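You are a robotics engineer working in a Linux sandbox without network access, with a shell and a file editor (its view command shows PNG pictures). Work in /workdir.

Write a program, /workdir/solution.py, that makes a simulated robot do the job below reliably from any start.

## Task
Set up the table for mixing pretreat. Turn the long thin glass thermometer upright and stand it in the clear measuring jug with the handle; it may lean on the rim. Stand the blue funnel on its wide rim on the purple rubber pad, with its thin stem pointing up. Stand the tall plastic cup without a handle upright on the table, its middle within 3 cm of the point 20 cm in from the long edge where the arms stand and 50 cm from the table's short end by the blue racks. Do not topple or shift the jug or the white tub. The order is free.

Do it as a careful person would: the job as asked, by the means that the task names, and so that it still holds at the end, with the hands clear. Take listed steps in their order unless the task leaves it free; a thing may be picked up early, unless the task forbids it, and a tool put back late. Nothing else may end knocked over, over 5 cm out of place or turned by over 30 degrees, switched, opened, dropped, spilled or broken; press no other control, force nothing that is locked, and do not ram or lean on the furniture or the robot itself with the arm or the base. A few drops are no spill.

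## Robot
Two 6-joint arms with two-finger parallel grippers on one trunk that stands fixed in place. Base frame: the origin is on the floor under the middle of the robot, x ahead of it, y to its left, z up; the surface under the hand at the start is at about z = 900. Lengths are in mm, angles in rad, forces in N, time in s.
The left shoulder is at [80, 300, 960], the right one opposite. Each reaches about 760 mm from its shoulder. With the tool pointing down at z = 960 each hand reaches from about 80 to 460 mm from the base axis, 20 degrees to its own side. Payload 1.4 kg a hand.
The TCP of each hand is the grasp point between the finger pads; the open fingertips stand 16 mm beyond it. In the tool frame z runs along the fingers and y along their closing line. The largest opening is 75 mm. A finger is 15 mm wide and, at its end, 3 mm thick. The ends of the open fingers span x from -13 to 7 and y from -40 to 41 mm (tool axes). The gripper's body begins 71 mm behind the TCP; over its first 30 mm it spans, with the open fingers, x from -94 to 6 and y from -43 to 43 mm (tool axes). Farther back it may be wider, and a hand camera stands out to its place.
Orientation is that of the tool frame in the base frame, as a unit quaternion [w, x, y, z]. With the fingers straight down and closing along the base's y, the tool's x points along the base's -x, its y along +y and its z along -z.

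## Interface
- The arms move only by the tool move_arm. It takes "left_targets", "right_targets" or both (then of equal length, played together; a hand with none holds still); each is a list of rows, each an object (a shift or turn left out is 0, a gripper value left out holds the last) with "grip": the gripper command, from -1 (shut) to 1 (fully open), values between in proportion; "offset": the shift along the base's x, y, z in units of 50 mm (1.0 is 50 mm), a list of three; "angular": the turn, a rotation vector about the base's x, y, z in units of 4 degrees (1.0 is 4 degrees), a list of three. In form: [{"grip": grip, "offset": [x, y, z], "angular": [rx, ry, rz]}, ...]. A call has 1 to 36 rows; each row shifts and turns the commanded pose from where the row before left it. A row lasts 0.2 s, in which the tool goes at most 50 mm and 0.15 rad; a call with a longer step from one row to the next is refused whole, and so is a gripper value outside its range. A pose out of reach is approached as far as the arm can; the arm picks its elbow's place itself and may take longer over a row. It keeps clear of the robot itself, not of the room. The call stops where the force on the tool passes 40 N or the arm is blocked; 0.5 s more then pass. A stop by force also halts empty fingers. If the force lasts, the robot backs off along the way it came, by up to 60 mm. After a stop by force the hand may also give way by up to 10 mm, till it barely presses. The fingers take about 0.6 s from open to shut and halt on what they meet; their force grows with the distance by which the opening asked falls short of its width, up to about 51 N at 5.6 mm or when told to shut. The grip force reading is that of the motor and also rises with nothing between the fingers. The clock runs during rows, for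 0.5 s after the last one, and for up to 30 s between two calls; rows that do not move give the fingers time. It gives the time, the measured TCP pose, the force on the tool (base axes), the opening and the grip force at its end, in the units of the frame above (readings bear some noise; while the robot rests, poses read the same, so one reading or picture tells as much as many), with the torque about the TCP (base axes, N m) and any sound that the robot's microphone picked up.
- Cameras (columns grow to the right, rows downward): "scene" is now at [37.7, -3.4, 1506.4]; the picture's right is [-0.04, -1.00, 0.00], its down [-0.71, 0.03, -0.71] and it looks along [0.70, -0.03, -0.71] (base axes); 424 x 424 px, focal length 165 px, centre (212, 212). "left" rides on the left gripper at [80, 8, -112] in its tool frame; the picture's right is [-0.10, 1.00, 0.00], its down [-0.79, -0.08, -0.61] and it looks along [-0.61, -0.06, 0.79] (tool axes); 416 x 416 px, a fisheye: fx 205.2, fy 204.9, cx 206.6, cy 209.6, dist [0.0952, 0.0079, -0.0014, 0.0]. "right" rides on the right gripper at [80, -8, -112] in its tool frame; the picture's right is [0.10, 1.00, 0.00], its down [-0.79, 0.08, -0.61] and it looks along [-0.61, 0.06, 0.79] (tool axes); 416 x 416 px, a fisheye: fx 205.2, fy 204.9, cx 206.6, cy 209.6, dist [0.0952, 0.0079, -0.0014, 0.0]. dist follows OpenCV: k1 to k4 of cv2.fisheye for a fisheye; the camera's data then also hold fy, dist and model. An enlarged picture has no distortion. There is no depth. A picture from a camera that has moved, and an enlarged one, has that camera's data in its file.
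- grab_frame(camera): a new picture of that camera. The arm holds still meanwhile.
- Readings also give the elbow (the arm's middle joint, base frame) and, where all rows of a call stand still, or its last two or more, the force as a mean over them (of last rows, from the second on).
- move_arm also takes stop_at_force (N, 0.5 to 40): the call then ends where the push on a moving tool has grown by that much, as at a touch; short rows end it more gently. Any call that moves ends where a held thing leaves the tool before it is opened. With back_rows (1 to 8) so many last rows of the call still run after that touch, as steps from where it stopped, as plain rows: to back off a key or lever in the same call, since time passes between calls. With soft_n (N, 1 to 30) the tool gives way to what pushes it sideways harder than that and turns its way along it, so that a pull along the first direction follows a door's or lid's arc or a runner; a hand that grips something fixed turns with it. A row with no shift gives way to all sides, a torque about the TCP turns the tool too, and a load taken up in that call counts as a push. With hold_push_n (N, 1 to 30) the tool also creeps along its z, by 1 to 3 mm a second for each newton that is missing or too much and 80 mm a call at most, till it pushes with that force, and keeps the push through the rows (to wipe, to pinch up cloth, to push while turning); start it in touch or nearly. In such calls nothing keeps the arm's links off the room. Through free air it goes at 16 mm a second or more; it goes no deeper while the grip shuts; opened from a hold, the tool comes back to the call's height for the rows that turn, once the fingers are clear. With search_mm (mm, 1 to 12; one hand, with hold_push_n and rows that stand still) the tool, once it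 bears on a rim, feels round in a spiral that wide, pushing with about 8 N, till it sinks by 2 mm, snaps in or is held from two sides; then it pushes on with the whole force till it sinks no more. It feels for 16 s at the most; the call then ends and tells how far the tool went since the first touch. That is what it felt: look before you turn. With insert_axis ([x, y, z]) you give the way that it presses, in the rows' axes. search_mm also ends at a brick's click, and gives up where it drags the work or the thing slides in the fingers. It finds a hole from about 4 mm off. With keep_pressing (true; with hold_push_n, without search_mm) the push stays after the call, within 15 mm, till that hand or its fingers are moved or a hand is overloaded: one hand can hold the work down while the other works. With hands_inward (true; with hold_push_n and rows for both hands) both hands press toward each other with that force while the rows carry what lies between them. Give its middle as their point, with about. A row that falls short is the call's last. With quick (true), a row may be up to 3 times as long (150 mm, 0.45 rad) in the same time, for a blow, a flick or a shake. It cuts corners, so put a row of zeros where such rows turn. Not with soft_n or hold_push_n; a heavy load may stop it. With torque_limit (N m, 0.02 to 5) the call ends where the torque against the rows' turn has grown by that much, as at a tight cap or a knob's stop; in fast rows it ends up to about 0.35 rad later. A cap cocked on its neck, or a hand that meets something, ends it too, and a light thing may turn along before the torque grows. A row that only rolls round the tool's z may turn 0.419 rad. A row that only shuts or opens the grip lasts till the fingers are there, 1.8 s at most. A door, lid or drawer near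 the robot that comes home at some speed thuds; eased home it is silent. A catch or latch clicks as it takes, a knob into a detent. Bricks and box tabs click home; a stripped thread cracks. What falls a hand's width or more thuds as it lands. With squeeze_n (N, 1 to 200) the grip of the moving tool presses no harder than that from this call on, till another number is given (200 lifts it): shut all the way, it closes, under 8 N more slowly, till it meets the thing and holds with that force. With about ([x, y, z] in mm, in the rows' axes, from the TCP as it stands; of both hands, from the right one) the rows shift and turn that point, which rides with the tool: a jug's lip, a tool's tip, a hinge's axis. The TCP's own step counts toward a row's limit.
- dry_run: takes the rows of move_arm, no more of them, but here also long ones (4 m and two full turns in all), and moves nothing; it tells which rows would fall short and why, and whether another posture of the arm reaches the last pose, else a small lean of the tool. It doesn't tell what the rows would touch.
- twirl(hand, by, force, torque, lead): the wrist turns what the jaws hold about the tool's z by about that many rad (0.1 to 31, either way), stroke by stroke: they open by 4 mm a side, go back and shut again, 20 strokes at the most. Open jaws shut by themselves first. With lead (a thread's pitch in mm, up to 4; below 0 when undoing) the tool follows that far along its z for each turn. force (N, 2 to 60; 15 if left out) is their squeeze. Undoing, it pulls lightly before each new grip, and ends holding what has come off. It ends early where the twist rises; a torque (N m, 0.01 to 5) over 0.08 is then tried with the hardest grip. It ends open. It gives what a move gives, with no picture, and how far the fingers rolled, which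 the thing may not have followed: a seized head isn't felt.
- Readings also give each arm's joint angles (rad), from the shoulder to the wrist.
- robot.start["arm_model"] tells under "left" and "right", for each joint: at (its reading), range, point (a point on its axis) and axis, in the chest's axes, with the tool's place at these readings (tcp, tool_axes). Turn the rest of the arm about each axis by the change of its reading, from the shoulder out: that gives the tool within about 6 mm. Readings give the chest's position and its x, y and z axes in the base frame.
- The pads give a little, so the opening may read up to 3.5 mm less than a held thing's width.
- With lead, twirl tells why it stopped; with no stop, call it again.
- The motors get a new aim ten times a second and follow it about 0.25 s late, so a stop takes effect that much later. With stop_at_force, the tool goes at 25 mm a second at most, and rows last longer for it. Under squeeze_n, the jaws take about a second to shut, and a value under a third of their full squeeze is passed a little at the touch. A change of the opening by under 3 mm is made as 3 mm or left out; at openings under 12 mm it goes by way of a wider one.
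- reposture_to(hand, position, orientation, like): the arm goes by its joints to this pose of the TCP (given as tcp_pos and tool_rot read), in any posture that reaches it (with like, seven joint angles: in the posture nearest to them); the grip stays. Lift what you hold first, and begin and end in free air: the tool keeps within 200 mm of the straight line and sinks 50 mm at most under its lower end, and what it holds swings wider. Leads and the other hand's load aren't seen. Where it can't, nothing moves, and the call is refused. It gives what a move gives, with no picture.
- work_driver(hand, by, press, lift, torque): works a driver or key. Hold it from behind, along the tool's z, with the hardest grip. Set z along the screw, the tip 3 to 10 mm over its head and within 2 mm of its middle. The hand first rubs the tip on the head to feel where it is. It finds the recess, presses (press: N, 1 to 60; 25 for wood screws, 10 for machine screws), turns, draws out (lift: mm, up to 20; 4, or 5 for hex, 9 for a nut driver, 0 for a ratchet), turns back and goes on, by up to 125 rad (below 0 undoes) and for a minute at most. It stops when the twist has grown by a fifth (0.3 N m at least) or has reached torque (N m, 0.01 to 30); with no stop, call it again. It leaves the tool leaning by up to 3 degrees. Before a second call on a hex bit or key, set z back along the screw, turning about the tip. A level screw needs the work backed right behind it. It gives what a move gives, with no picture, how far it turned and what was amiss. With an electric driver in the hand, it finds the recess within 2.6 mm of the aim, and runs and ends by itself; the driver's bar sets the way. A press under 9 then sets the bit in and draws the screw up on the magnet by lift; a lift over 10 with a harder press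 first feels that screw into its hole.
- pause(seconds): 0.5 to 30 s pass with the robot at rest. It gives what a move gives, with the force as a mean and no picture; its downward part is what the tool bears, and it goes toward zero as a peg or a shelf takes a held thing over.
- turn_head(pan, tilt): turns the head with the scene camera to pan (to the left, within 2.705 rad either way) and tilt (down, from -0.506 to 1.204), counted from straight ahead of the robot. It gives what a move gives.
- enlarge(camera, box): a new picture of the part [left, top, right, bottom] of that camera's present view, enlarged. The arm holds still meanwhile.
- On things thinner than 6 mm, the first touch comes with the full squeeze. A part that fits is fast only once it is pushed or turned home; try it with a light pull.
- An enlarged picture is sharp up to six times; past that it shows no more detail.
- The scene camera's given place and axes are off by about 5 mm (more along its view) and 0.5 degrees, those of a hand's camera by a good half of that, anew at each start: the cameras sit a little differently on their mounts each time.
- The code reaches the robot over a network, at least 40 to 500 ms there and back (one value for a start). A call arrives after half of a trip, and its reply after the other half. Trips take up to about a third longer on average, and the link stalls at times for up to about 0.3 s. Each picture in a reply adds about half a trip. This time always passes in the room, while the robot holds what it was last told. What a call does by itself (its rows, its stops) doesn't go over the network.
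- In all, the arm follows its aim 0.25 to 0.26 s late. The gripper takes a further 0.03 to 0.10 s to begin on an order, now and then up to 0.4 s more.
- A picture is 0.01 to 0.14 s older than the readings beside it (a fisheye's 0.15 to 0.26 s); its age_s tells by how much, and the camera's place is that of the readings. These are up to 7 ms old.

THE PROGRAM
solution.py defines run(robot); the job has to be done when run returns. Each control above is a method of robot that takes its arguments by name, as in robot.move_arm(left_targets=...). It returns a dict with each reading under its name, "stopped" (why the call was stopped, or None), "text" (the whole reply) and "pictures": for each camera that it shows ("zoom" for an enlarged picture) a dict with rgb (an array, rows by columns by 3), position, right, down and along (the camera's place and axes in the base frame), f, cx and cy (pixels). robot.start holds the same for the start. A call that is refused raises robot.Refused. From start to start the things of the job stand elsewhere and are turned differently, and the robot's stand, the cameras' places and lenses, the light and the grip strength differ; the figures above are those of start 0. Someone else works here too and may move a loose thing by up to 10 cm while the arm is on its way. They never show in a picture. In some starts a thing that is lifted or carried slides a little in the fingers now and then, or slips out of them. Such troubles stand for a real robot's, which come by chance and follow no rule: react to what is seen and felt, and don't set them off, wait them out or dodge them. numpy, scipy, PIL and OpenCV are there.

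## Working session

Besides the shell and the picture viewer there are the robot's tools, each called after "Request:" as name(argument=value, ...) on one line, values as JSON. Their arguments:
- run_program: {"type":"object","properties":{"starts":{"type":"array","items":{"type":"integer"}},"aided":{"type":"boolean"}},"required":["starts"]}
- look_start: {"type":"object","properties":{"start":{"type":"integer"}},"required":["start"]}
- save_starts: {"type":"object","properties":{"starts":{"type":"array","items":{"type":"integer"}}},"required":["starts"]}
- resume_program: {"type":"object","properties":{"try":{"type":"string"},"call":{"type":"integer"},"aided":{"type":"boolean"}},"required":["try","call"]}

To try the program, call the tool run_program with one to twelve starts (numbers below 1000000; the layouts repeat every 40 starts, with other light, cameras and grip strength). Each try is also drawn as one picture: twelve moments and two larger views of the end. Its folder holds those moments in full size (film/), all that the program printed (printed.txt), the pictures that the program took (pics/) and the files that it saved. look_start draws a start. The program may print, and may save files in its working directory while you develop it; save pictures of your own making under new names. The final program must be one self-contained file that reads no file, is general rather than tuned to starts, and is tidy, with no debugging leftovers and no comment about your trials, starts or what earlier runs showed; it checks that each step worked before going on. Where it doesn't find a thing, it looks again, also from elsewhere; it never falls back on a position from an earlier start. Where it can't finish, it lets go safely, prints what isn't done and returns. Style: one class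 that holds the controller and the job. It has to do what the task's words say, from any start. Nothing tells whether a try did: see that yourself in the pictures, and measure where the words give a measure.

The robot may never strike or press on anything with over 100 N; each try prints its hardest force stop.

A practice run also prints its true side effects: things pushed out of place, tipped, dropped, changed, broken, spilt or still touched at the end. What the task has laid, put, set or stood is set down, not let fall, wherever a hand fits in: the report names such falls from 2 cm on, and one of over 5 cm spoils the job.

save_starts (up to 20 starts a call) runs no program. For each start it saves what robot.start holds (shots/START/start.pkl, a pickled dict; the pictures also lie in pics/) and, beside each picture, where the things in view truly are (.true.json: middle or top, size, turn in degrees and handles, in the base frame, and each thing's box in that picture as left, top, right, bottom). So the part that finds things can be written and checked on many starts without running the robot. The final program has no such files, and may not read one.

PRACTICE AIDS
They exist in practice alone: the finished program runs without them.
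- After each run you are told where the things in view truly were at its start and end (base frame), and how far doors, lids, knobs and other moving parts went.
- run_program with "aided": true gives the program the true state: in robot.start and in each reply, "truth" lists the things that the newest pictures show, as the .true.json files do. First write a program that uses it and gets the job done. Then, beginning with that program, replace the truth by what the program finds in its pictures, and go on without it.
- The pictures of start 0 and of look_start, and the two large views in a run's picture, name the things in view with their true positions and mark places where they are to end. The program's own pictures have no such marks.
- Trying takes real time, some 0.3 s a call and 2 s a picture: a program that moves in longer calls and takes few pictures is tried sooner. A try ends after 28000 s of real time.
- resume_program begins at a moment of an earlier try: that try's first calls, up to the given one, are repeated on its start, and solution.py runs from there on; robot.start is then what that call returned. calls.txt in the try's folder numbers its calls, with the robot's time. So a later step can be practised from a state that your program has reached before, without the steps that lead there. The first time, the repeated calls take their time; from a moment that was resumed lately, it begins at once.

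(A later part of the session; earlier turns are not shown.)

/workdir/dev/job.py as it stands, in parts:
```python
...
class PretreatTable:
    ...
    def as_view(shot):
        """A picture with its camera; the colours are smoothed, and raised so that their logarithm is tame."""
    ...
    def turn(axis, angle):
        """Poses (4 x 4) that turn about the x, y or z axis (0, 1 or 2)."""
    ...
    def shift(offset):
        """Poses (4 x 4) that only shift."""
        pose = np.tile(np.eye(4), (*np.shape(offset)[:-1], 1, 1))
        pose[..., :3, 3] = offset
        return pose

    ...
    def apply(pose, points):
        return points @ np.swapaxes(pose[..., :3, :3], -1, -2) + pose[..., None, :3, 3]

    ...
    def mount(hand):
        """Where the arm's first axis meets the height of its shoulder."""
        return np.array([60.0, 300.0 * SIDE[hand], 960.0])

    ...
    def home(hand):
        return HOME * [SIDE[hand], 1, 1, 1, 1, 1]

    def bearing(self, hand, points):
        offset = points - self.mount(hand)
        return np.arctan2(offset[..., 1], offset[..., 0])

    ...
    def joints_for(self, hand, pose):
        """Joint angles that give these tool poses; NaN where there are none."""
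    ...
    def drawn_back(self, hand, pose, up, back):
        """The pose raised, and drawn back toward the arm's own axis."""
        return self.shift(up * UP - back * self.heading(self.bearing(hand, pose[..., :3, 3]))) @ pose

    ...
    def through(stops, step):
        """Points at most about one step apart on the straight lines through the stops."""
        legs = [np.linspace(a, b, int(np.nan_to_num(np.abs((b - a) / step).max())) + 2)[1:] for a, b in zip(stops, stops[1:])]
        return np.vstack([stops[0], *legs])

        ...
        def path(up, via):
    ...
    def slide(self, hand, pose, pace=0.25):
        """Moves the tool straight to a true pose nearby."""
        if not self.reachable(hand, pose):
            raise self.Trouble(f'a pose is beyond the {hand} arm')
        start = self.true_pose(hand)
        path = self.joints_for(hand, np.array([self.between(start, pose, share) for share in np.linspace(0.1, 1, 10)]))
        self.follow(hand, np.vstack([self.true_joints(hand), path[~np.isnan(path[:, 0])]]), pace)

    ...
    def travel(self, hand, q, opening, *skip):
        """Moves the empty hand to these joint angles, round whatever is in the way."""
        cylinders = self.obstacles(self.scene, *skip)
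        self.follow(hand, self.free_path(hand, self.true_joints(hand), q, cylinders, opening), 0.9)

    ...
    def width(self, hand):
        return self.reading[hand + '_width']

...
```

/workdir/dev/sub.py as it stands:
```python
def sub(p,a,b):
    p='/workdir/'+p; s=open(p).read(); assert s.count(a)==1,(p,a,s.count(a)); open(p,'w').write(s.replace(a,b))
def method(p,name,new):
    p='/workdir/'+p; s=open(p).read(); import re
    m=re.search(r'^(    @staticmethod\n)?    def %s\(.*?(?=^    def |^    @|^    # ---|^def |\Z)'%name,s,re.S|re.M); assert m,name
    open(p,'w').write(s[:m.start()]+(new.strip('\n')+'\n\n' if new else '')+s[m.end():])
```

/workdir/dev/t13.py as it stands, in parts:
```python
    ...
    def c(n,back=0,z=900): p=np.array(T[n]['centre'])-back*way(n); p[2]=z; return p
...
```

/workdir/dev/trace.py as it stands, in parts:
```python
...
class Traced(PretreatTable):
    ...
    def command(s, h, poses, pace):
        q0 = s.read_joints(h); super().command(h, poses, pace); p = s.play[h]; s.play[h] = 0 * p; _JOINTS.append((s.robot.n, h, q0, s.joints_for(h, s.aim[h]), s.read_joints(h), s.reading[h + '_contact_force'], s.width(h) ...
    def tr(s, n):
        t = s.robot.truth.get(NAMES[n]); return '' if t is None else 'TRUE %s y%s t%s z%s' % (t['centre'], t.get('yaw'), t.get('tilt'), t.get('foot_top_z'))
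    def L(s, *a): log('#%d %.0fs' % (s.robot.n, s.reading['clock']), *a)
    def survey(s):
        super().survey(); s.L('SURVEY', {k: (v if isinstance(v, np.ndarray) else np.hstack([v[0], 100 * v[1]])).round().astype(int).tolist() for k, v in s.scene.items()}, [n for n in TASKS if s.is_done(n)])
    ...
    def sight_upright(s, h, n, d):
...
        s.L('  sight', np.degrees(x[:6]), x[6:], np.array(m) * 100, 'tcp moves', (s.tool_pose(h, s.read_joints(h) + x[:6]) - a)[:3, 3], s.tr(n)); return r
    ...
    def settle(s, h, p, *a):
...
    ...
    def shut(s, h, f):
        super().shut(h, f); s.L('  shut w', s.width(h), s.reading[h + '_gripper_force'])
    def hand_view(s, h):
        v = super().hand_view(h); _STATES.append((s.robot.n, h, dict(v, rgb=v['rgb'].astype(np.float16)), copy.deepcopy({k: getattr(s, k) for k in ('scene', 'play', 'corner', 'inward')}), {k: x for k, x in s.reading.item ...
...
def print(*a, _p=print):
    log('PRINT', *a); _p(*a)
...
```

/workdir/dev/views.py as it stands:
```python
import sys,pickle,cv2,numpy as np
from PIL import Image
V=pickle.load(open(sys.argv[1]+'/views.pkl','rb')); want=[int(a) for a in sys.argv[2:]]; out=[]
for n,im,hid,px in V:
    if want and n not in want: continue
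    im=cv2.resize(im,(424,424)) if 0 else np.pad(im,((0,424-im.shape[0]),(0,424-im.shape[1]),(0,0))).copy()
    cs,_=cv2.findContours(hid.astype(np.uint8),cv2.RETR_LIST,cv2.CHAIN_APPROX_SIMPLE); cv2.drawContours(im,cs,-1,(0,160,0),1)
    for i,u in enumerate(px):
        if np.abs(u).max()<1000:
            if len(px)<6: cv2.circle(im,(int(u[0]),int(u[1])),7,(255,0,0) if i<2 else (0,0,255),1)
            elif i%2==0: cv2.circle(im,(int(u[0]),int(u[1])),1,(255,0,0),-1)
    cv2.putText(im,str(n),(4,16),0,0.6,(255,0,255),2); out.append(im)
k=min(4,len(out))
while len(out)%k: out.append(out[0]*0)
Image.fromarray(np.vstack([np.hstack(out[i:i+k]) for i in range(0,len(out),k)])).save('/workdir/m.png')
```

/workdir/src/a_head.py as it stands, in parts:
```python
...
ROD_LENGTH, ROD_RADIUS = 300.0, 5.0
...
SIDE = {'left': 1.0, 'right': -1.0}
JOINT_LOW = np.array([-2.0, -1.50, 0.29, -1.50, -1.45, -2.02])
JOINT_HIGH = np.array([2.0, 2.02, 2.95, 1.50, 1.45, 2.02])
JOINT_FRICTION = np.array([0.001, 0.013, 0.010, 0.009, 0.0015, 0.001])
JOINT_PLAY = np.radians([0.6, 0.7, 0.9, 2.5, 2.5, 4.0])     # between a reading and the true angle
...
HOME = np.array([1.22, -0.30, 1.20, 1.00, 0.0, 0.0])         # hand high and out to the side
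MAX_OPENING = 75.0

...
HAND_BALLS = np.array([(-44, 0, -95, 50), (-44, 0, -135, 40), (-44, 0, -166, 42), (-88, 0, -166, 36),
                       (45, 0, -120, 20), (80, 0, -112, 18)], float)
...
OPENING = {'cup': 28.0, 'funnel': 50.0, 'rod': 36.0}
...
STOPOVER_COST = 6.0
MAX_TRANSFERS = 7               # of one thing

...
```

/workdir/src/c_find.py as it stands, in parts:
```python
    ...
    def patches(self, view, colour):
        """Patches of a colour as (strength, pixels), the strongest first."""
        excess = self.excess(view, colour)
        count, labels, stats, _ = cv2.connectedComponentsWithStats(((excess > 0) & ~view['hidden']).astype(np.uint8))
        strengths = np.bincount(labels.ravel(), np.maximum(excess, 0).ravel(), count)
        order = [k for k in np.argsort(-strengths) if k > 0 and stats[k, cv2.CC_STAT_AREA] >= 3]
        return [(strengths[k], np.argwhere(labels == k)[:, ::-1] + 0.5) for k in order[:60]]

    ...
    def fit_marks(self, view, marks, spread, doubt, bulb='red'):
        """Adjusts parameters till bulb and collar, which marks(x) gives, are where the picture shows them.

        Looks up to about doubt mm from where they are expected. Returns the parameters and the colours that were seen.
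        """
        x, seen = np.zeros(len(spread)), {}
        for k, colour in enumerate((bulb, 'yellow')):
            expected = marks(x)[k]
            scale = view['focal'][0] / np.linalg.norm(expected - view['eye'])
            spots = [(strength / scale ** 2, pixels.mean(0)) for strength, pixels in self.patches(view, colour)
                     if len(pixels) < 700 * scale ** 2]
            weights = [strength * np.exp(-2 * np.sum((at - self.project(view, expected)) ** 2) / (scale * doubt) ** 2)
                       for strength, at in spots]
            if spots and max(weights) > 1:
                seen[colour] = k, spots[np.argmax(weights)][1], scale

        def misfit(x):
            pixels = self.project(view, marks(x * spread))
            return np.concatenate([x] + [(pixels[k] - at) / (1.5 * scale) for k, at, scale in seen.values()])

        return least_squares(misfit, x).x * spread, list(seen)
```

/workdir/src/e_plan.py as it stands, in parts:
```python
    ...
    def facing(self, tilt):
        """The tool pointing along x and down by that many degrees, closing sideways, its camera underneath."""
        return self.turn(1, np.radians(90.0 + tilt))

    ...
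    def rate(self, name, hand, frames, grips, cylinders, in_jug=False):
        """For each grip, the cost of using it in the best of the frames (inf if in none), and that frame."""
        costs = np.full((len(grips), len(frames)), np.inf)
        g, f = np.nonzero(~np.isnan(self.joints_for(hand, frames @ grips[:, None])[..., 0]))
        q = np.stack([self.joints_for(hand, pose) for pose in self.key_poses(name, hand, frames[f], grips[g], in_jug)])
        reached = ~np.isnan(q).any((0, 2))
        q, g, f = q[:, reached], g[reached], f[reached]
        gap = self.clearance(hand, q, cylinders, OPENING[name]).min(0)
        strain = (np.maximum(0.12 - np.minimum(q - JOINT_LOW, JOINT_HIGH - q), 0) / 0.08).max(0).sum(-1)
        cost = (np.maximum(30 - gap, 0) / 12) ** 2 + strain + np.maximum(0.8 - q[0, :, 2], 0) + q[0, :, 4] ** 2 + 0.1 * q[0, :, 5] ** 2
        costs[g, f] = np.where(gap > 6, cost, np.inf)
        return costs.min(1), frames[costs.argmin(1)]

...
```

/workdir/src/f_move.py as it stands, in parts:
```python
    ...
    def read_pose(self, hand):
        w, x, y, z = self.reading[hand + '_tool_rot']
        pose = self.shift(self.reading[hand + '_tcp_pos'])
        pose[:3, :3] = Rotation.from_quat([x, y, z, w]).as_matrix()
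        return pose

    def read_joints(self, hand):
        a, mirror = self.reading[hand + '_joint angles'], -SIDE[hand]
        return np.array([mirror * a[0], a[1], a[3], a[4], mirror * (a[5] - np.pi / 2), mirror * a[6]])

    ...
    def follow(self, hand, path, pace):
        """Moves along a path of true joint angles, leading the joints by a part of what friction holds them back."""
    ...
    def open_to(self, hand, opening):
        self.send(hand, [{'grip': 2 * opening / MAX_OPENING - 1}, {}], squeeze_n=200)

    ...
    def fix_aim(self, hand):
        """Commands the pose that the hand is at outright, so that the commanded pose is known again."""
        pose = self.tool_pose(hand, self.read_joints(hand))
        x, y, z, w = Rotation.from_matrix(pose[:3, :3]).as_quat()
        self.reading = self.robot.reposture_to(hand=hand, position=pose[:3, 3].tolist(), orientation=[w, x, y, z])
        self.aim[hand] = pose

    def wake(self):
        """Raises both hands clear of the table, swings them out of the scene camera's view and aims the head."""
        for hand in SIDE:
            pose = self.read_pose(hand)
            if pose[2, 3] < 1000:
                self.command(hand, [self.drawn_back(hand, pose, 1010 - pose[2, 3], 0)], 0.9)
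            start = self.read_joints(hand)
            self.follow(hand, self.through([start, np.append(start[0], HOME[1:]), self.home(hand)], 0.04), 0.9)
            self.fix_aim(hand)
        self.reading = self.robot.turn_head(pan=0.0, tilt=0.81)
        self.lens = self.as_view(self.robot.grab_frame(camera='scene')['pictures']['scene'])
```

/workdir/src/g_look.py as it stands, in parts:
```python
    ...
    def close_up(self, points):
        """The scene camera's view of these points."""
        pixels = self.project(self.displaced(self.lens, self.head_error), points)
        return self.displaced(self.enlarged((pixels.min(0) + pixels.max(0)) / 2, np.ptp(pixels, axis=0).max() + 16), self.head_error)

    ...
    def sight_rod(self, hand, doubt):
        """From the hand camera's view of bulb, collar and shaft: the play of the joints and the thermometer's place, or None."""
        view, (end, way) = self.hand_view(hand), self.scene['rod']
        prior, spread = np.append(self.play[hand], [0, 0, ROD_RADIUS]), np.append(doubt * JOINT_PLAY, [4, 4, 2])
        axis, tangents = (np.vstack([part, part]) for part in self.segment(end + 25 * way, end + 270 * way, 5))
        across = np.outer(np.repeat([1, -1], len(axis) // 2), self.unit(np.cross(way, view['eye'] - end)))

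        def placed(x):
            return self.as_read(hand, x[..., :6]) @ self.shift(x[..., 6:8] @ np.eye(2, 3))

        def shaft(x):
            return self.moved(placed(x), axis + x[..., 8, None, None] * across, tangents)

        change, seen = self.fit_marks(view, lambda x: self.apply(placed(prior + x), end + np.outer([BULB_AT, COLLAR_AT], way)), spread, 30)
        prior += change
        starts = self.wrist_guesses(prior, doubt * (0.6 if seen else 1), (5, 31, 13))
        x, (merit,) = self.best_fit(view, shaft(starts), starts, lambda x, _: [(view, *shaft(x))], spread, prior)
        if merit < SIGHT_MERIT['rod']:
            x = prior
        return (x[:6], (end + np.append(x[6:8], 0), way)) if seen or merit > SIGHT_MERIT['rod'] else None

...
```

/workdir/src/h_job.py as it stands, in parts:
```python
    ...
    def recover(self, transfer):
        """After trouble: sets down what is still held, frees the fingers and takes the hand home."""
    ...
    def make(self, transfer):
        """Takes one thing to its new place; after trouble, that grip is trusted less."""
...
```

```bash
cd /workdir && cat src/h_job.py; cat dev/trace.py; cat dev/build.sh dev/lg.sh dev/sub.py dev/t13.py dev/pl.sh
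```

```text
    # ------------------------------------------------------------------ the job

    def regrip_frame(self, transfer, place, in_jug=False):
        """The best frame for the transfer's grip at a place, as things stand now."""
        name, hand = transfer['name'], transfer['hand']
        frames = self.frames_in_jug(place[0]) if in_jug else self.frames_at(name, place)
        costs, frames = self.rate(name, hand, frames, transfer['grip'][None], self.obstacles(self.scene, name), in_jug)
        if not np.isfinite(costs[0]):
            raise self.Trouble(f'the {hand} hand has no room for its grip')
        return frames[0]

    def locate(self, transfer, doubt):
        """Finds the thing with the hand's camera, and by it where the hand truly is."""
        name, hand = transfer['name'], transfer['hand']
        sight = self.sight_rod(hand, doubt) if name == 'rod' else self.sight_upright(hand, name, doubt)
        if sight is None:
            raise self.Trouble(f'the {hand} hand does not see the {name} where it was')
        self.play[hand], self.scene[name] = sight
        transfer['from'][:3, 3] = self.scene[name][0] if name == 'rod' else self.scene[name]

    def line_up(self, transfer):
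        """Brings the open hand before the thing, guided by its camera; the pose in which to shut it."""
        name, hand, grip = transfer['name'], transfer['hand'], transfer['grip']
        self.play[hand] = np.zeros(6)
        self.open_to(hand, OPENING[name])
        waiting = self.approach(name, hand, transfer['from'] @ grip)
        lookouts = [self.drawn_back(hand, waiting, up, back) for up, back in ((35, 35), (30, 50), (25, 70), (10, 20), (0, 0))]
        self.travel(hand, self.joints_for(hand, next(pose for pose in lookouts if self.reachable(hand, pose))), OPENING[name], name)
        for look in range(5):
            self.locate(transfer, 0.2 if look else 1.0)
            if not all(self.reachable(hand, pose) for pose in self.key_poses(name, hand, transfer['from'], grip, False)):
                transfer['from'] = self.regrip_frame(transfer, self.scene[name])
            waiting = self.approach(name, hand, transfer['from'] @ grip)
            if look and np.linalg.norm((self.true_pose(hand) - waiting)[:3, 3]) < 6:
                return transfer['from'] @ grip
            self.settle(hand, waiting, 3.0, 2)
        raise self.Trouble(f'the {hand} hand cannot line up with the {name}')

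    def touch_table(self, hand, pose):
        """Lowers the tool over a pose till the fingertips bear lightly on the table; whether they do."""
        for depth in (6, 12, 18, 24):
            before = self.true_pose(hand)[2, 3]
            self.slide(hand, self.shift(-depth * UP) @ pose, 0.1)
            height = self.true_pose(hand)[2, 3]
            if height > pose[2, 3] - depth + 5 and before - height < 1.5:
                return True
        return False

    def straddle_rod(self, transfer, pose):
        """Sets the fingertips on the table on both sides of the thermometer, and notes where along it they are."""
        hand = transfer['hand']
        self.settle(hand, self.shift(14 * UP) @ pose, 2.5, 2)
        if not self.touch_table(hand, pose):
            raise self.Trouble("the fingers don't find the table")
        height = self.true_pose(hand)[2, 3]
        slopes = (self.tool_pose(hand, self.true_joints(hand) + 0.001 * np.diag(JOINT_PLAY))[:, 2, 3] - height) / 0.001
        self.play[hand] = self.play[hand] + JOINT_PLAY * slopes * (pose[2, 3] - height) / (slopes @ slopes)
        self.locate(transfer, 0.3)
        along, across, _ = (np.linalg.inv(transfer['from']) @ self.true_pose(hand) - transfer['grip'])[:3, 3]
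        if abs(across) > OPENING['rod'] / 2 - ROD_RADIUS:
            raise self.Trouble('the thermometer is not between the fingers')
        transfer['seen grip'] = self.shift([along, 0, 0]) @ transfer['grip']

    def pick(self, transfer):
        """Takes the thing and lifts it a little."""
        name, hand = transfer['name'], transfer['hand']
        pose = self.line_up(transfer)
        transfer['near'] = True
        if name == 'rod':
            self.straddle_rod(transfer, pose)
        else:
            self.settle(hand, pose, 1.5)
            transfer['seen grip'] = np.linalg.inv(transfer['from']) @ self.true_pose(hand)
        self.shut(hand, SQUEEZE[name])
        transfer['held'] = True
        self.settle(hand, self.drawn_back(hand, transfer['from'] @ transfer['grip'], CARRY_LIFT, 12), 5.0, 2)
        self.check_hold(transfer)

    def check_hold(self, transfer):
        """Makes sure that the thing is in the hand, and notes how it sits there."""
        name, hand = transfer['name'], transfer['hand']
        seen = None if name == 'rod' else self.sight_held(hand, name, transfer['seen grip'])
        if self.width(hand) < 3 and (seen is None or name != 'cup'):
            transfer['held'] = False
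            raise self.Trouble(f'the {name} is not in the hand')
        if seen is not None:
            transfer['seen grip'] = seen

    def carry(self, transfer):
        """Takes the lifted thing to above its new place."""
        name, hand = transfer['name'], transfer['hand']
        in_jug = self.stands(name, transfer['place'])
        if not all(self.reachable(hand, pose) for pose in self.key_poses(name, hand, transfer['to'], transfer['grip'], in_jug)):
            transfer['to'] = self.regrip_frame(transfer, transfer['place'], in_jug)
        path = self.carry_path(transfer, self.scene)
        self.follow(hand, path, 0.6)
        transfer['way back'] = path[::-1]
        self.check_hold(transfer)

    def resting_pose(self, transfer, frame):
        """The tool pose that rests the held thing on its place, as upright as the arm can hold it there."""
        name, hand, grip = transfer['name'], transfer['hand'], transfer['seen grip']
        radius = PROFILE[name][0][0] if name in PROFILE else 0.0
        for share in (1.0, 0.7, 0.4, 0.0):
            pose = self.between(frame @ transfer['grip'], frame @ grip, share)
            thing = pose @ np.linalg.inv(grip)
            pose = self.shift(frame[:3, 3] + radius * np.hypot(*thing[:2, 2]) * UP - thing[:3, 3]) @ pose
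            q = self.joints_for(hand, self.shift(np.outer([-2, 10], UP)) @ pose)
            if self.clearance(hand, q, self.obstacles(self.scene, name), OPENING[name]).min() > 0:
                break
        return pose

    def set_down(self, transfer, frame):
        """Lowers the thing onto the table or the pad, and lets go."""
        hand, pose = transfer['hand'], self.resting_pose(transfer, frame)
        self.settle(hand, self.shift(10 * UP) @ pose, 3.0, 2)
        if transfer['name'] == 'rod':
            self.touch_table(hand, pose)
        else:
            self.settle(hand, self.shift(-1.5 * UP) @ pose, 4.0, 1)
        self.let_go(transfer)

    def let_go(self, transfer):
        """Opens the hand and draws it off the thing."""
        name, hand = transfer['name'], transfer['hand']
        self.open_to(hand, OPENING[name])
        transfer['held'] = False
        pose = self.true_pose(hand)
        ways = [self.drawn_back(hand, self.approach(name, hand, pose), 0, back) for back in (0, 6, 12, 24)]
        self.settle(hand, next((way for way in ways if self.reachable(hand, way)), ways[0]), 6.0, 2)
        transfer['near'] = False

    def stand_in_jug(self, transfer):
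        """Lowers the thermometer into the jug under the scene camera's eye, and lets it lean on the rim."""
        hand, frame = transfer['hand'], transfer['to'].copy()
        outward = ROD_OFF_MIDDLE * self.unit(frame[:3, 0] * [1, 1, 0])

        def pose_for(height, share):
            frame[:3, 3] = self.scene['jug'] + (5 + height) * UP + share * outward
            pose = frame @ transfer['seen grip']
            if not self.reachable(hand, pose):
                pose = self.true_pose(hand)
                pose = self.shift(frame[:3, 3] - (pose @ np.linalg.inv(transfer['seen grip']))[:3, 3]) @ pose
            return pose

        self.sight_jug(hand)
        for look in range(5):
            transfer['seen grip'], marks = self.sight_held_rod(hand, transfer['seen grip'], False)
            pose = pose_for(OVER_JUG, 0.0)
            error = (self.true_pose(hand) @ np.linalg.inv(transfer['seen grip']) - frame)[:3]
            if marks and np.hypot(*error[:2, 3]) < 7 + 3 * look and np.linalg.norm(error[:, 0]) < 0.05 + 0.02 * look:
                break
            self.settle(hand, pose, 3.0, 2)
        else:
            raise self.Trouble('the thermometer does not come over the middle of the jug')
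        transfer['way back'] = np.vstack([self.true_joints(hand), transfer['way back']])
        self.slide(hand, pose_for(40, 0.4))
        transfer['seen grip'], marks = self.sight_held_rod(hand, transfer['seen grip'], True)
        if self.width(hand) < 3:
            raise self.Trouble('the thermometer has left the hand')
        share = 1.0 if marks == 2 else 0.7
        self.settle(hand, pose_for(12, share), 3.0, 2)
        self.settle(hand, pose_for(-1, share), 3.0, 1)
        self.open_to(hand, 24)
        transfer['held'] = transfer['near'] = False
        self.open_to(hand, MAX_OPENING)
        ways = [self.true_pose(hand) @ self.shift([0, 0, -back]) for back in (100, 85, 65, 45)]
        self.slide(hand, next((way for way in ways if self.reachable(hand, way)), ways[0]), 0.4)

    def put_back(self, transfer):
        """Returns a thing that is still in the hand to where it was taken."""
        hand = transfer['hand']
        if 'way back' in transfer:
            self.follow(hand, self.through([self.true_joints(hand), *transfer['way back']], 0.04), 0.6)
        self.set_down(transfer, transfer['from'])

    def go_home(self, hand):
        """Takes the empty hand up and out of the way."""
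        path = self.free_path(hand, self.true_joints(hand), self.home(hand), self.obstacles(self.scene), self.width(hand))
        if path is None:
            q = self.true_joints(hand)
            back = self.joints_for(hand, self.drawn_back(hand, self.true_pose(hand), 50, 50))
            path = self.through([q, q if np.isnan(back[0]) else back, np.append(q[0], HOME[1:]), self.home(hand)], 0.04)
        self.follow(hand, path, 0.9)

    def recover(self, transfer):
        """After trouble: sets down what is still held, frees the fingers and takes the hand home."""
        name, hand = transfer['name'], transfer['hand']
        if transfer.get('held') and (name == 'cup' or self.width(hand) > 3):
            steps = [lambda: self.put_back(transfer)]
        else:
            steps = []
        steps += [lambda: self.let_go(transfer) if transfer.get('near') else None, lambda: self.go_home(hand), lambda: self.fix_aim(hand)]
        for step in steps:
            try:
                step()
            except (self.Trouble, self.robot.Refused) as trouble:
                print(f'While backing out: {trouble}')

    def make(self, transfer):
        """Takes one thing to its new place; after trouble, that grip is trusted less."""
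        name, hand = transfer['name'], transfer['hand']
        try:
            self.pick(transfer)
            self.carry(transfer)
            if self.stands(name, transfer['place']):
                self.stand_in_jug(transfer)
            else:
                self.set_down(transfer, transfer['to'])
            self.scene[name] = transfer['place']
            self.go_home(hand)
        except (self.Trouble, self.robot.Refused) as trouble:
            print(f'Moving the {name}: {trouble}')
            self.mistrust[name, hand][transfer['number']] += 1.5
            self.recover(transfer)

    def run(self):
        self.wake()
        self.survey()
        left = dict.fromkeys(TASKS, MAX_TRANSFERS)
        while True:
            transfer = self.next_transfer(tuple(name for name in TASKS if left[name] and name in self.scene and not self.is_done(name)))
            if transfer is None:
                break
            left[transfer['name']] -= 1
            self.make(transfer)
            self.survey()
        undone = [text for name, text in TASKS.items() if not self.is_done(name)]
        print('Not done: ' + '; '.join(undone) if undone else 'The table is set.')


def run(robot):
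    PretreatTable(robot).run()


import pickle, copy, time as _time
_STATES = []
np.set_printoptions(precision=1, suppress=True, linewidth=200)
_LOG = []; _VIEWS = []
def log(*a): _LOG.append(' '.join(str(x) for x in a))
class Spy:
    def __init__(s, r): s._r = r; s.n = 0; s.truth = {}
    def __getattr__(s, k):
        v = getattr(s._r, k)
        if k in ('start', 'Refused'): return v
        def f(**kw):
            s.n += 1; o = v(**kw)
            if o.get('truth'): s.truth.update({t['name']: t for t in o['truth']})
            return o
        return f
NAMES = {'cup': 'plastic cup', 'funnel': 'funnel', 'rod': 'lab thermometer', 'jug': 'measuring jug', 'pad': 'rubber pad'}
_JOINTS = []
class Traced(PretreatTable):
    fits = []
    def command(s, h, poses, pace):
        q0 = s.read_joints(h); super().command(h, poses, pace); p = s.play[h]; s.play[h] = 0 * p; _JOINTS.append((s.robot.n, h, q0, s.joints_for(h, s.aim[h]), s.read_joints(h), s.reading[h + '_contact_force'], s.width(h))); s.play[h] = p
    def tr(s, n):
        t = s.robot.truth.get(NAMES[n]); return '' if t is None else 'TRUE %s y%s t%s z%s' % (t['centre'], t.get('yaw'), t.get('tilt'), t.get('foot_top_z'))
    def L(s, *a): log('#%d %.0fs' % (s.robot.n, s.reading['clock']), *a)
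    def survey(s):
        super().survey(); s.L('SURVEY', {k: (v if isinstance(v, np.ndarray) else np.hstack([v[0], 100 * v[1]])).round().astype(int).tolist() for k, v in s.scene.items()}, [n for n in TASKS if s.is_done(n)])
    def make(s, t):
        g = t['grip']; s.L('MAKE', t['name'], t['hand'], 'cost %.1f tilt %.0f' % (t['cost'], np.degrees(np.arcsin(-g[2, 2]))), g[:3, 3], 'to', np.hstack(t['place'])); super().make(t)
    def best_fit(s, view, outlines, starts, model, spread, prior):
        x, m = super().best_fit(view, outlines, starts, model, spread, prior); s.fit = x, m; s.fits.append((x, m))
        _VIEWS.append((s.robot.n, (view['rgb'] - 12).clip(0, 255).astype(np.uint8), view['hidden'], np.vstack([s.project(v, p) for v, p, _ in model(x, x)]))); return x, m
    def fit_marks(s, view, marks, spread, *a):
        x, m = super().fit_marks(view, marks, spread, *a); s.fit = x, m; s.seen = m
        if view['dist'] is None: _VIEWS.append((s.robot.n, (view['rgb'] - 12).clip(0, 255).astype(np.uint8), view['hidden'], s.project(view, np.vstack([marks(x), marks(0 * x)]))))
        return x, m
    def sight_upright(s, h, n, d):
        a = s.true_pose(h); r = super().sight_upright(h, n, d); x, m = s.fit
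        s.L('  sight', np.degrees(x[:6]), x[6:], np.array(m) * 100, 'tcp moves', (s.tool_pose(h, s.read_joints(h) + x[:6]) - a)[:3, 3], s.tr(n)); return r
    def sight_rod(s, h, d):
        a = s.true_pose(h); r = super().sight_rod(h, d); x, m = s.fit
        s.L('  sight', np.degrees(x[:6]), x[6:], s.seen, np.array(m) * 100, 'tcp moves', (s.tool_pose(h, s.read_joints(h) + x[:6]) - a)[:3, 3], s.tr('rod')); return r
    def sight_held(s, h, n, g):
        s.fits = []; r = super().sight_held(h, n, g); f = s.true_pose(h) @ np.linalg.inv(g if r is None else r)
        s.L('  held', *[np.r_[x[:3], np.degrees(x[3:]), 100 * m[0]].round().astype(int) for x, m in s.fits], r is not None, 'foot', f[:3, 3], 'tilt %.0f' % np.degrees(np.arccos(f[2, 2])), 'w', s.width(h), s.tr(n)); return r
    def sight_jug(s, h):
        a = s.scene['jug']; super().sight_jug(h); s.L('  jug at', s.scene['jug'][:2], s.scene['jug'][:2] - a[:2], s.tr('jug'))
    def sight_held_rod(s, h, g, j):
        r = super().sight_held_rod(h, g, j); x, m = s.fit; f = s.true_pose(h) @ np.linalg.inv(r[0])
        s.L('  rod', x[:3], np.degrees(x[3:]), r[1], 'end-jug', f[:3, 3] - s.scene['jug'], 'way', f[:2, 0] * 100, 'mid', f[:3, 3] + 150 * f[:3, 0], s.tr('rod')[:27]); return r
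    def settle(s, h, p, *a):
        n = s.robot.n; super().settle(h, p, *a); s.L('    settle', p[:3, 3], 'err', (s.true_pose(h) - p)[:3, 3], 'calls', s.robot.n - n, )
    def touch_table(s, h, p):
        n = s.robot.n; r = super().touch_table(h, p); s.L('    touch', r, p[:3, 3], 'err', (s.true_pose(h) - p)[:3, 3], 'calls', s.robot.n - n); return r
    def shut(s, h, f):
        super().shut(h, f); s.L('  shut w', s.width(h), s.reading[h + '_gripper_force'])
    def hand_view(s, h):
        v = super().hand_view(h); _STATES.append((s.robot.n, h, dict(v, rgb=v['rgb'].astype(np.float16)), copy.deepcopy({k: getattr(s, k) for k in ('scene', 'play', 'corner', 'inward')}), {k: x for k, x in s.reading.items() if k != 'pictures'})); return v
    def recover(s, t):
        s.L('RECOVER', s.reading['stopped']); super().recover(t)
def print(*a, _p=print):
    log('PRINT', *a); _p(*a)
def run(robot, job=None):
    try: (job or Traced.run)(Traced(Spy(robot)))
    finally:
        open('log.txt', 'w').write('\n'.join(_LOG) + '\n'); pickle.dump(_VIEWS, open('views.pkl', 'wb')); pickle.dump(_JOINTS, open('joints.pkl', 'wb')); pickle.dump(_STATES, open('states.pkl', 'wb'))
cd /workdir; cat src/a_head.py src/b_optics.py src/c_find.py src/d_kin.py src/e_plan.py src/f_move.py src/g_look.py src/h_job.py > dev/job.py; cat dev/job.py "$@" > solution.py; python3 -m py_compile solution.py
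# usage: lg.sh run from to
grep -v "  settle" /workdir/runs/$1/log.txt | sed "s/'//g; s/ \+/ /g; s/\[ /[/g; s/, /,/g; s/\.0\b//g; s/tcp moves/mv/" | sed -n "${2:-1},${3:-999}p" | cut -c1-175
def sub(p,a,b):
    p='/workdir/'+p; s=open(p).read(); assert s.count(a)==1,(p,a,s.count(a)); open(p,'w').write(s.replace(a,b))
def method(p,name,new):
    p='/workdir/'+p; s=open(p).read(); import re
    m=re.search(r'^(    @staticmethod\n)?    def %s\(.*?(?=^    def |^    @|^    # ---|^def |\Z)'%name,s,re.S|re.M); assert m,name
    open(p,'w').write(s[:m.start()]+(new.strip('\n')+'\n\n' if new else '')+s[m.end():])
import sys,glob,pickle,time,json,collections,numpy as np
np.set_printoptions(precision=1,suppress=True,linewidth=200)
exec(''.join(open('src/'+f).read() for f in ('a_head.py','b_optics.py','c_find.py','d_kin.py','e_plan.py')))
def make(s):
    T={}
    for c in ('scene','left','right'):
        for t in json.load(open(f'shots/{s}/pics/000_{c}.true.json'))['things']: T.setdefault(t['name'],t)
    J=PretreatTable.__new__(PretreatTable); J.play={h:np.zeros(6) for h in SIDE}; J.inward=np.array([1.,0,0])
    far=T.get('white table far end'); J.corner=(np.array(far.get('top',far.get('centre')))+[-380,520,0]) if far else np.array([300,500,900.])
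    way=lambda n:J.heading(np.radians(T[n]['yaw']))
    def c(n,back=0,z=900): p=np.array(T[n]['centre'])-back*way(n); p[2]=z; return p
    J.scene={'cup':c('plastic cup'),'funnel':c('funnel',10),'jug':c('measuring jug',15),'tub':c('white ink tub'),'pad':(c('rubber pad',0,912),way('rubber pad')),'rod':(c('lab thermometer',150,905),way('lab thermometer'))}
    J.grips={};J.grip_costs={}
    for n in ('cup','funnel','rod'):
        J.grips[n],J.grip_costs[n]=map(np.array,zip(*getattr(J,n+'_grips')()))
    J.mistrust={(n,h):np.zeros(len(J.grips[n])) for n in J.grips for h in SIDE}
    return J
def sim(s):
    J=make(s); names=('cup','funnel','rod'); t0=time.time(); o=[]
    for k in range(7):
        if not names: break
        m=J.next_transfer(names)
        if m is None: o.append('STUCK '+','.join(names)); break
        n,h=m['name'],m['hand']; G=m['grip']; dest=J.destination(n,J.scene); final=dest is not None and np.allclose(np.hstack(dest),np.hstack(m['place'])); jug=final and n=='rod'
        A=J.key_poses(n,h,m['from'],G,False); B=J.key_poses(n,h,m['to'],G,jug); home=HOME*[SIDE[h],1,1,1,1,1]
        b=J.body_balls(n); load=np.c_[J.apply(np.linalg.inv(G),b[:,:3]),b[:,3]]; cyl=J.obstacles(J.scene,n)
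        p1=J.free_path(h,home,J.joints_for(h,A[1]),J.obstacles(J.scene),OPENING[n])
        p2=J.free_path(h,J.joints_for(h,A[2]),J.joints_for(h,B[2]),cyl,10,load) if jug else J.level_path(h,A[2],B[2],cyl,load)
        J.scene[n]=m['place']; p3=J.free_path(h,J.joints_for(h,B[1]),home,J.obstacles(J.scene),OPENING[n])
        lift='X' if p2 is None else int(J.tool_pose(h,p2)[:,2,3].max()-A[0][2,3])
        o.append('%s%s:%s t%d c%.0f up%s%s'%(n[0],'' if final else '*',h[0],np.degrees(np.arcsin(-G[2,2])),m['cost'],lift,'' if p1 is not None and p3 is not None else ' NOPATH%d%d'%(p1 is None,p3 is None)))
        if final: names=tuple(x for x in names if x!=n)
    print(s,' | '.join(o),'%.0fs'%(time.time()-t0),flush=True)
if __name__=='__main__':
    for s in (map(int,sys.argv[1:]) if len(sys.argv)>1 else range(40)): sim(s)
export OMP_NUM_THREADS=1 OPENBLAS_NUM_THREADS=1; (python3 dev/t13.py $(seq 0 2 39) > /tmp/a.txt 2>&1 &  python3 dev/t13.py $(seq 1 2 39) > /tmp/b.txt 2>&1; wait); cat /tmp/a.txt /tmp/b.txt | sort -n
```

```bash
cd /workdir && cp -r src src_bak_017 && cat > /tmp/e1.py <<'EOF'
import sys; sys.path.insert(0,'dev')
from sub import *
sub('src/a_head.py','''JOINT_LOW = np.array([-2.0, -1.50, 0.29, -1.50, -1.45, -2.02])
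JOINT_HIGH = np.array([2.0, 2.02, 2.95, 1.50, 1.45, 2.02])''','''JOINT_LOW = np.array([-2.0, -1.51, 0.29, -1.51, -1.51, -2.035])
JOINT_HIGH = np.array([2.0, 2.035, 2.95, 1.51, 1.51, 2.035])
JOINT_RESERVE = np.array([0.1, 0.1, 0.12, 0.16, 0.16, 0.2])  # that a plan should leave to the limits''')
sub('src/a_head.py','''MAX_OPENING = 75.0''','''FOLDED = [(-0.45, 1.55, 1.45), (-0.55, 1.35, 1.45)]          # shoulder, elbow and wrist on the way there
MAX_OPENING = 75.0''')
sub('src/a_head.py','MAX_TRANSFERS = 7 ','MAX_TRANSFERS = 8 ')
sub('src/e_plan.py','''strain = (np.maximum(0.12 - np.minimum(q - JOINT_LOW, JOINT_HIGH - q), 0) / 0.08).max(0).sum(-1)''',
 '''strain = (3 * np.maximum(1 - np.minimum(q - JOINT_LOW, JOINT_HIGH - q) / JOINT_RESERVE, 0) ** 1.5).max(0).sum(-1)''')
method('src/f_move.py','wake','''
    def wake(self):
        """Folds both arms back from the table, swings them out of the scene camera's view and aims the head."""
        for hand in SIDE:
            self.open_to(hand, 20)
            pose = self.read_pose(hand)
            if pose[2, 3] < 1000:
                self.command(hand, [self.drawn_back(hand, pose, 10, 45)], 0.6)
            start = self.read_joints(hand)
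            shapes = [np.array([start[0], *shape, 0, 0]) for shape in (*FOLDED, HOME[1:4])]
            self.follow(hand, self.through([start, *shapes, self.home(hand)], 0.04), 0.9)
            self.fix_aim(hand)
        self.reading = self.robot.turn_head(pan=0.0, tilt=0.81)
        self.lens = self.as_view(self.robot.grab_frame(camera='scene')['pictures']['scene'])
''')
sub('src/c_find.py','''            spots = [(strength / scale ** 2, pixels.mean(0)) for strength, pixels in self.patches(view, colour)
                     if len(pixels) < 700 * scale ** 2]''','''            spots = [(min(strength / scale ** 2, 10), pixels.mean(0)) for strength, pixels in self.patches(view, colour)
                     if len(pixels) < (300, 700)[k] * scale ** 2]''')
sub('src/g_look.py','np.append(self.play[hand], [0, 0, ROD_RADIUS]), np.append(doubt * JOINT_PLAY, [4, 4, 2])','np.append(self.play[hand], [0, 0, 4.2]), np.append(doubt * JOINT_PLAY, [4, 4, 0.7])')
sub('src/h_job.py','''            self.recover(transfer)

    def run''','''            self.recover(transfer)
        self.play[hand] = np.zeros(6)

    def run''')
sub('src/h_job.py','''        self.play[hand] = np.zeros(6)
        self.open_to(hand, OPENING[name])
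        waiting''','''        self.open_to(hand, OPENING[name])
        waiting''')
EOF
python3 /tmp/e1.py && sh dev/build.sh dev/trace.py && cat > /tmp/r.py <<'EOF'
import sys; sys.path.insert(0,'dev')
from t13 import *
J=make(22)
def pose(t,z,R):
    return J.shift([60+R,300,z])@J.facing(t)@J.shift([6,0,-16])
for t in (4,6,8,10,12,15,18,21,24,27,30,34):
    # lowest z with camera 10 mm clear
    P=pose(t,1000,700); low=(J.apply(P,HAND_BALLS[:,:3])[:,2]-HAND_BALLS[:,3]).min(); z=1000-(low-910)
    R=max(r for r in range(600,800) if not np.isnan(J.joints_for('left',pose(t,z,r))[0]))
    rad=35+12*(z-900)/136; a=np.arcsin(min(1,37.5/rad))
    print(t,'z %.0f'%z,'R',R,'dia %.1f'%(2*rad),'mu %.2f'%(1/np.tan(a)),'Dmax %.0f'%(R+rad*np.cos(a)))
for s in (2,17,22,23,26,37,16,24,15,19,25,29,33):
    J=make(s); c=J.scene['cup']; print(s,'D %.0f'%np.hypot(*(c-J.mount('left'))[:2]),c[:2],'pad',J.scene['pad'][0][:2],'%.0f'%np.degrees(np.arctan2(*J.scene['pad'][1][1::-1])),'fun',J.scene['funnel'][:2],'tub',J.scene['tub'][:2],'jug',J.scene['jug'][:2],'corner',J.corner[:2])
EOF
python3 /tmp/r.py
```

```text
4 z 1005 R 779 dia 88.5 mu 0.63 Dmax 802
6 z 1000 R 776 dia 87.7 mu 0.61 Dmax 799
8 z 995 R 773 dia 86.8 mu 0.58 Dmax 795
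10 z 990 R 769 dia 86.0 mu 0.56 Dmax 790
12 z 986 R 765 dia 85.1 mu 0.54 Dmax 785
15 z 978 R 759 dia 83.8 mu 0.50 Dmax 778
18 z 970 R 752 dia 82.4 mu 0.45 Dmax 769
21 z 962 R 745 dia 81.0 mu 0.41 Dmax 760
24 z 955 R 737 dia 79.6 mu 0.36 Dmax 750
27 z 947 R 728 dia 78.2 mu 0.30 Dmax 739
30 z 938 R 719 dia 76.8 mu 0.22 Dmax 727
34 z 928 R 707 dia 74.9 mu 0.00 Dmax 707
2 D 764 [815. 185.] pad [541.  85.] 104 fun [ 682.2 -109.9] tub [ 920. -127.] jug [ 443. -495.] corner [300. 300.]
17 D 764 [797. 100.] pad [640. 201.] -94 fun [702.5 -91.6] tub [1040. -100.] jug [ 698.6 -326.9] corner [350. 350.]
22 D 778 [827. 170.] pad [477. 209.] -57 fun [ 800.1 -140.8] tub [977.  41.] jug [ 559.1 -420.2] corner [400. 300.]
23 D 759 [796. 115.] pad [516. 132.] -90 fun [ 825.3 -279.8] tub [1006.  -31.] jug [ 486.1 -492.7] corner [300. 300.]
26 D 771 [831. 288.] pad [627. 180.] 128 fun [685.8 -65.4] tub [932. -11.] jug [ 499.9 -327.3] corner [400. 400.]
37 D 743 [786. 141.] pad [505. 199.] 43 fun [775.    2.3] tub [952. -15.] jug [ 581.3 -386.1] corner [400. 300.]
16 D 739 [797. 249.] pad [605. 318.] -25 fun [645.7  31.8] tub [869.  26.] jug [ 465. -296.] corner [350. 550.]
24 D 737 [797. 325.] pad [619. 329.] -60 fun [646.  -61.9] tub [874. -20.] jug [ 647.9 -329.9] corner [400. 500.]
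15 D 710 [746. 116.] pad [579. 265.] 39 fun [782.7 -90.5] tub [1025.   -9.] jug [ 649.9 -349.1] corner [300. 400.]
19 D 724 [780. 225.] pad [527. 326.] -84 fun [697.1 -42.2] tub [937.  76.] jug [ 522.8 -254.1] corner [400. 500.]
25 D 712 [766. 395.] pad [562. 292.] -126 fun [747.3 -26.3] tub [936.   2.] jug [ 613.5 -275. ] corner [300. 500.]
29 D 712 [772. 317.] pad [563. 322.] -37 fun [772.1 171.8] tub [966. 225.] jug [ 573.6 -333.2] corner [450. 450.]
33 D 717 [772. 386.] pad [571. 267.] 87 fun [661.6  86.9] tub [994. 124.] jug [ 624.7 -312.9] corner [350. 500.]
```

```bash
cd /workdir && cat > dev/x_pinch.py <<'EOF'

def job(s):
    s.wake(); s.survey(); hand='left'
    D=np.hypot(*(s.scene['cup']-s.mount(hand))[:2])
    t,z=(12,86) if D>768 else (15,78) if D>758 else (18,70) if D>748 else (21,62) if D>738 else (24,55)
    rad=35+12*z/136; back=np.sqrt(rad**2-37.5**2)
    grip=s.shift([-back,0,z])@s.facing(t)@s.shift([6,0,-16])
    def frame(): return s.shift(s.scene['cup'])@s.turn(2,s.bearing(hand,s.scene['cup']))
    def at(b,u=0): return frame()@s.shift([-b,0,u])@grip
    s.open_to(hand,75)
    s.travel(hand,s.joints_for(hand,at(70,45)),75,'cup')
    for k,(b,u) in enumerate(((45,15),(32,4),(32,0))):
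        r=s.sight_upright(hand,'cup',0.2 if k else 1.0)
        if r is not None: s.play[hand],s.scene['cup']=r
        s.settle(hand,at(b,u),2.0,3)
    r=s.sight_upright(hand,'cup',0.2)
    if r is not None: s.play[hand],s.scene['cup']=r
    s.settle(hand,at(-3),1.5,3)
    s.sight_upright(hand,'cup',0.2); s.robot.grab_frame(camera='scene')
    s.shut(hand,10)
    s.sight_upright(hand,'cup',0.2); s.close_up(np.array([s.scene['cup']+[-150,100,0],s.scene['cup']+[100,-100,150]]))
    s.slide(hand,at(25,3),0.15); s.L('w',s.width(hand),s.tr('cup')); s.hand_view(hand); s.L('w',s.width(hand),s.tr('cup'))
    s.slide(hand,at(70,3),0.15); s.hand_view(hand); s.L('w',s.width(hand),s.tr('cup'))
    s.close_up(np.array([s.scene['cup']+[-150,100,0],s.scene['cup']+[100,-100,150]]))
    s.open_to(hand,75); s.slide(hand,at(110,15)); s.hand_view(hand); s.L('w',s.width(hand),s.tr('cup'))
_run=run
def run(robot): _run(robot,job)
EOF
sh dev/build.sh dev/trace.py dev/x_pinch.py
```

```text
(no output)
```

Request:
run_program(starts=[2,22], aided=true)

```text
start 2: the program ran to its end; ended at 56 s after 37 calls; force stops 0; side effects: none; picture: runs/018_start2/film.png
truly, at the start (base frame, mm): lab thermometer middle [666.0, -251.0, 905.0], turned 178.0 degrees; measuring jug middle [452.0, -507.0, 972.0], turned -53.0 degrees; funnel middle [681.0, -100.0, 962.0], turned 97.0 degrees; rubber pad middle [541.0, 85.0, 906.0], turned 104.0 degrees; plastic cup middle [815.0, 185.0, 970.0], turned 56.0 degrees; white table far end top [680.0, -220.0, 900.0], turned 0.0 degrees; white ink tub middle [920.0, -127.0, 954.0], turned 86.0 degrees; sleeve hoop middle [427.0, -804.0, 989.0], turned -16.0 degrees; sleeve hoop middle [443.0, -810.0, 974.0], turned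 0.0 degrees
truly, at the end (base frame, mm): lab thermometer middle [666.0, -251.0, 905.0], turned 178.0 degrees; measuring jug middle [452.0, -507.0, 972.0], turned -53.0 degrees; funnel middle [681.0, -100.0, 962.0], turned 97.0 degrees; rubber pad middle [541.0, 85.0, 906.0], turned 104.0 degrees; plastic cup middle [842.0, 182.0, 970.0], turned 71.0 degrees; white table far end top [680.0, -220.0, 900.0], turned 0.0 degrees; white ink tub middle [920.0, -127.0, 954.0], turned 86.0 degrees; lid middle [920.0, -127.0, 1006.0], turned 86.0 degrees

start 22: the program ran to its end; ended at 74 s after 41 calls; force stops 0; side effects: none; picture: runs/018_start22/film.png
truly, at the start (base frame, mm): lab thermometer middle [477.0, -67.0, 905.0], turned -118.0 degrees; measuring jug middle [547.0, -429.0, 972.0], turned -144.0 degrees; funnel middle [802.0, -131.0, 962.0], turned 79.0 degrees; rubber pad middle [477.0, 209.0, 906.0], turned -57.0 degrees; plastic cup middle [827.0, 170.0, 970.0], turned 42.0 degrees; white table far end top [780.0, -220.0, 900.0], turned 0.0 degrees; white ink tub middle [977.0, 41.0, 954.0], turned 60.0 degrees
truly, at the end (base frame, mm): lab thermometer middle [477.0, -67.0, 905.0], turned -118.0 degrees; measuring jug middle [547.0, -429.0, 972.0], turned -144.0 degrees; funnel middle [802.0, -131.0, 962.0], turned 79.0 degrees; rubber pad middle [477.0, 209.0, 906.0], turned -57.0 degrees; plastic cup middle [847.0, 167.0, 970.0], turned 52.0 degrees; white table far end top [780.0, -220.0, 900.0], turned 0.0 degrees; white ink tub middle [977.0, 41.0, 954.0], turned 60.0 degrees; lid middle [977.0, 41.0, 1006.0], turned 60.0 degrees
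```

```bash
cd /workdir && cut -c1-220 runs/018_start2/log.txt; cut -c1-220 runs/018_start22/log.txt; ls runs/018_start2/pics; python3 dev/views.py runs/018_start2
```

```text
#11 18s SURVEY {'pad': [538, 87, 912, -24, 97, 0], 'rod': [816, -253, 905, -100, 4, 0], 'funnel': [681, -107, 900], 'cup': [815, 189, 900], 'jug': [441, -492, 900], 'tub': [920, -123, 900]} []
#14 28s   sight [ 0.2  0.1  0.1  0.6 -0.   5.6] [0.7 0.1] [63.5 97.  69.4] tcp moves [-0.2  6.6 -4.3] TRUE [815.0, 185.0, 970.0] y56.0 t0 z[900.0, 1040.0]
#16 31s     settle [735.6 201.  991.3] err [ 0.6  0.6 -0.3] calls 2
#17 31s   sight [ 0.2  0.1  0.1  0.6 -0.2  5.6] [-0.2  1.3] [72.  93.6 67.1] tcp moves [ 0.   1.  -0.6] TRUE [815.0, 185.0, 970.0] y56.0 t0 z[900.0, 1040.0]
#19 34s     settle [748.3 200.4 980.3] err [ 0.3 -0.5 -1.2] calls 2
#20 34s   sight [ 0.2  0.2  0.1  0.6 -0.1  5.6] [-0.6  1.3] [62.7 96.9 62.3] tcp moves [-0.  -0.2 -0.1] TRUE [815.0, 185.0, 970.0] y56.0 t0 z[900.0, 1040.0]
#21 35s     settle [747.6 201.6 976.3] err [-0.3 -0.9 -1.3] calls 1
#22 35s   sight [ 0.2  0.2  0.2  0.7 -0.1  5.6] [0.1 0.6] [66.3 96.8 66. ] tcp moves [-0.2  0.1 -0.5] TRUE [815.0, 185.0, 970.0] y56.0 t0 z[900.0, 1040.0]
#24 38s     settle [782.3 197.2 976.3] err [0.1 0.1 0.7] calls 2
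#25 38s   sight [ 0.3  0.2  0.2  0.7 -0.2  5.5] [4.7 0.1] [58.2 95.5 54. ] tcp moves [ 0.1  0.4 -0.2] TRUE [819.0, 184.0, 970.0] y55.0 t0 z[900.0, 1041.0]
#27 46s   shut w 0.3 0.1
#28 46s   sight [ 0.3  0.3  0.3  1.  -0.5  6.6] [1.5 0.2] [41.8 84.6  9.1] tcp moves [-0.4  2.8 -3.5] TRUE [842.0, 182.0, 970.0] y71.0 t0 z[900.0, 1040.0]
#30 49s w 0.3 TRUE [842.0, 182.0, 970.0] y71.0 t0 z[900.0, 1040.0]
#31 49s w 0.3 TRUE [842.0, 182.0, 970.0] y71.0 t0 z[900.0, 1040.0]
#33 52s w 0.3 TRUE [842.0, 182.0, 970.0] y71.0 t0 z[900.0, 1040.0]
#37 56s w 74.6 TRUE [842.0, 182.0, 970.0] y71.0 t0 z[900.0, 1040.0]
#13 23s SURVEY {'pad': [475, 207, 912, -56, 83, 0], 'rod': [548, 66, 905, -47, -88, 0], 'funnel': [799, -141, 900], 'cup': [825, 170, 900], 'jug': [558, -419, 900], 'tub': [977, 41, 900]} []
#16 34s   sight [-0.2  0.2  0.2 -0.6  0.3  1.4] [ 2.2 -2. ] [39.9 36.4 10.5] tcp moves [ 0.4 -1.9 -1.5] TRUE [827.0, 170.0, 970.0] y42.0 t0 z[900.0, 1040.0]
#17 37s     settle [746.6 181.5 998.5] err [-1.4  0.1  1. ] calls 1
#18 37s   sight [-0.2  0.2  0.2 -0.7  0.4  1.9] [ 0.5 -0.9] [43.9 37.6 13.5] tcp moves [ 0.1 -0.1  0.2] TRUE [827.0, 170.0, 970.0] y42.0 t0 z[900.0, 1040.0]
#20 41s     settle [759.9 178.5 987.5] err [ 0.1 -0.2  1.7] calls 2
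#21 41s   sight [-0.2  0.2  0.2 -0.7  0.4  2.3] [ 1.4 -0.7] [35.3 26.5 21. ] tcp moves [0.  0.3 0.4] TRUE [827.0, 170.0, 970.0] y42.0 t0 z[900.0, 1040.0]
#23 44s     settle [761.3 177.9 983.5] err [-0.5  0.7 -1.8] calls 2
#24 44s   sight [-0.2  0.1  0.2 -0.7  0.4  2.1] [ 1.2 -0.3] [37.1 18.4 18.2] tcp moves [0.1 0.2 0.9] TRUE [827.0, 170.0, 970.0] y42.0 t0 z[900.0, 1040.0]
#28 50s     settle [796.9 171.6 983.5] err [ 0.4  1.6 -1.9] calls 4
#29 50s   sight [-0.2  0.2  0.3  0.5  0.5  2.1] [ 5.7 -1. ] [26.3 26.1 13.5] tcp moves [-2.  -0.1 -7.3] TRUE [830.0, 170.0, 970.0] y49.0 t0 z[900.0, 1040.0]
#31 59s   shut w 0.0 0.1
#32 59s   sight [-0.1  0.   0.1 -0.8  0.1  3. ] [ 0.3 -1.6] [27.6 24.6 12.2] tcp moves [0.6 2.4 2.1] TRUE [847.0, 167.0, 970.0] y52.0 t0 z[900.0, 1040.0]
#34 62s w 0.0 TRUE [847.0, 167.0, 970.0] y52.0 t0 z[900.0, 1040.0]
#35 62s w 0.0 TRUE [847.0, 167.0, 970.0] y52.0 t0 z[900.0, 1040.0]
#37 68s w 0.0 TRUE [847.0, 167.0, 970.0] y52.0 t0 z[900.0, 1040.0]
#41 73s w 74.9 TRUE [847.0, 167.0, 970.0] y52.0 t0 z[900.0, 1040.0]
000_left.json
000_left.png
000_right.json
000_right.png
000_scene.json
000_scene.png
010_scene.json
010_scene.png
011_zoom.json
011_zoom.png
012_zoom.json
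012_zoom.png
013_zoom.json
013_zoom.png
017_left.json
017_left.png
020_left.json
020_left.png
024_left.json
024_left.png
026_left.json
026_left.png
030_left.json
030_left.png
031_scene.json
031_scene.png
034_left.json
034_left.png
035_zoom.json
035_zoom.png
037_left.json
037_left.png
040_left.json
040_left.png
041_zoom.json
041_zoom.png
044_left.json
044_left.png
```

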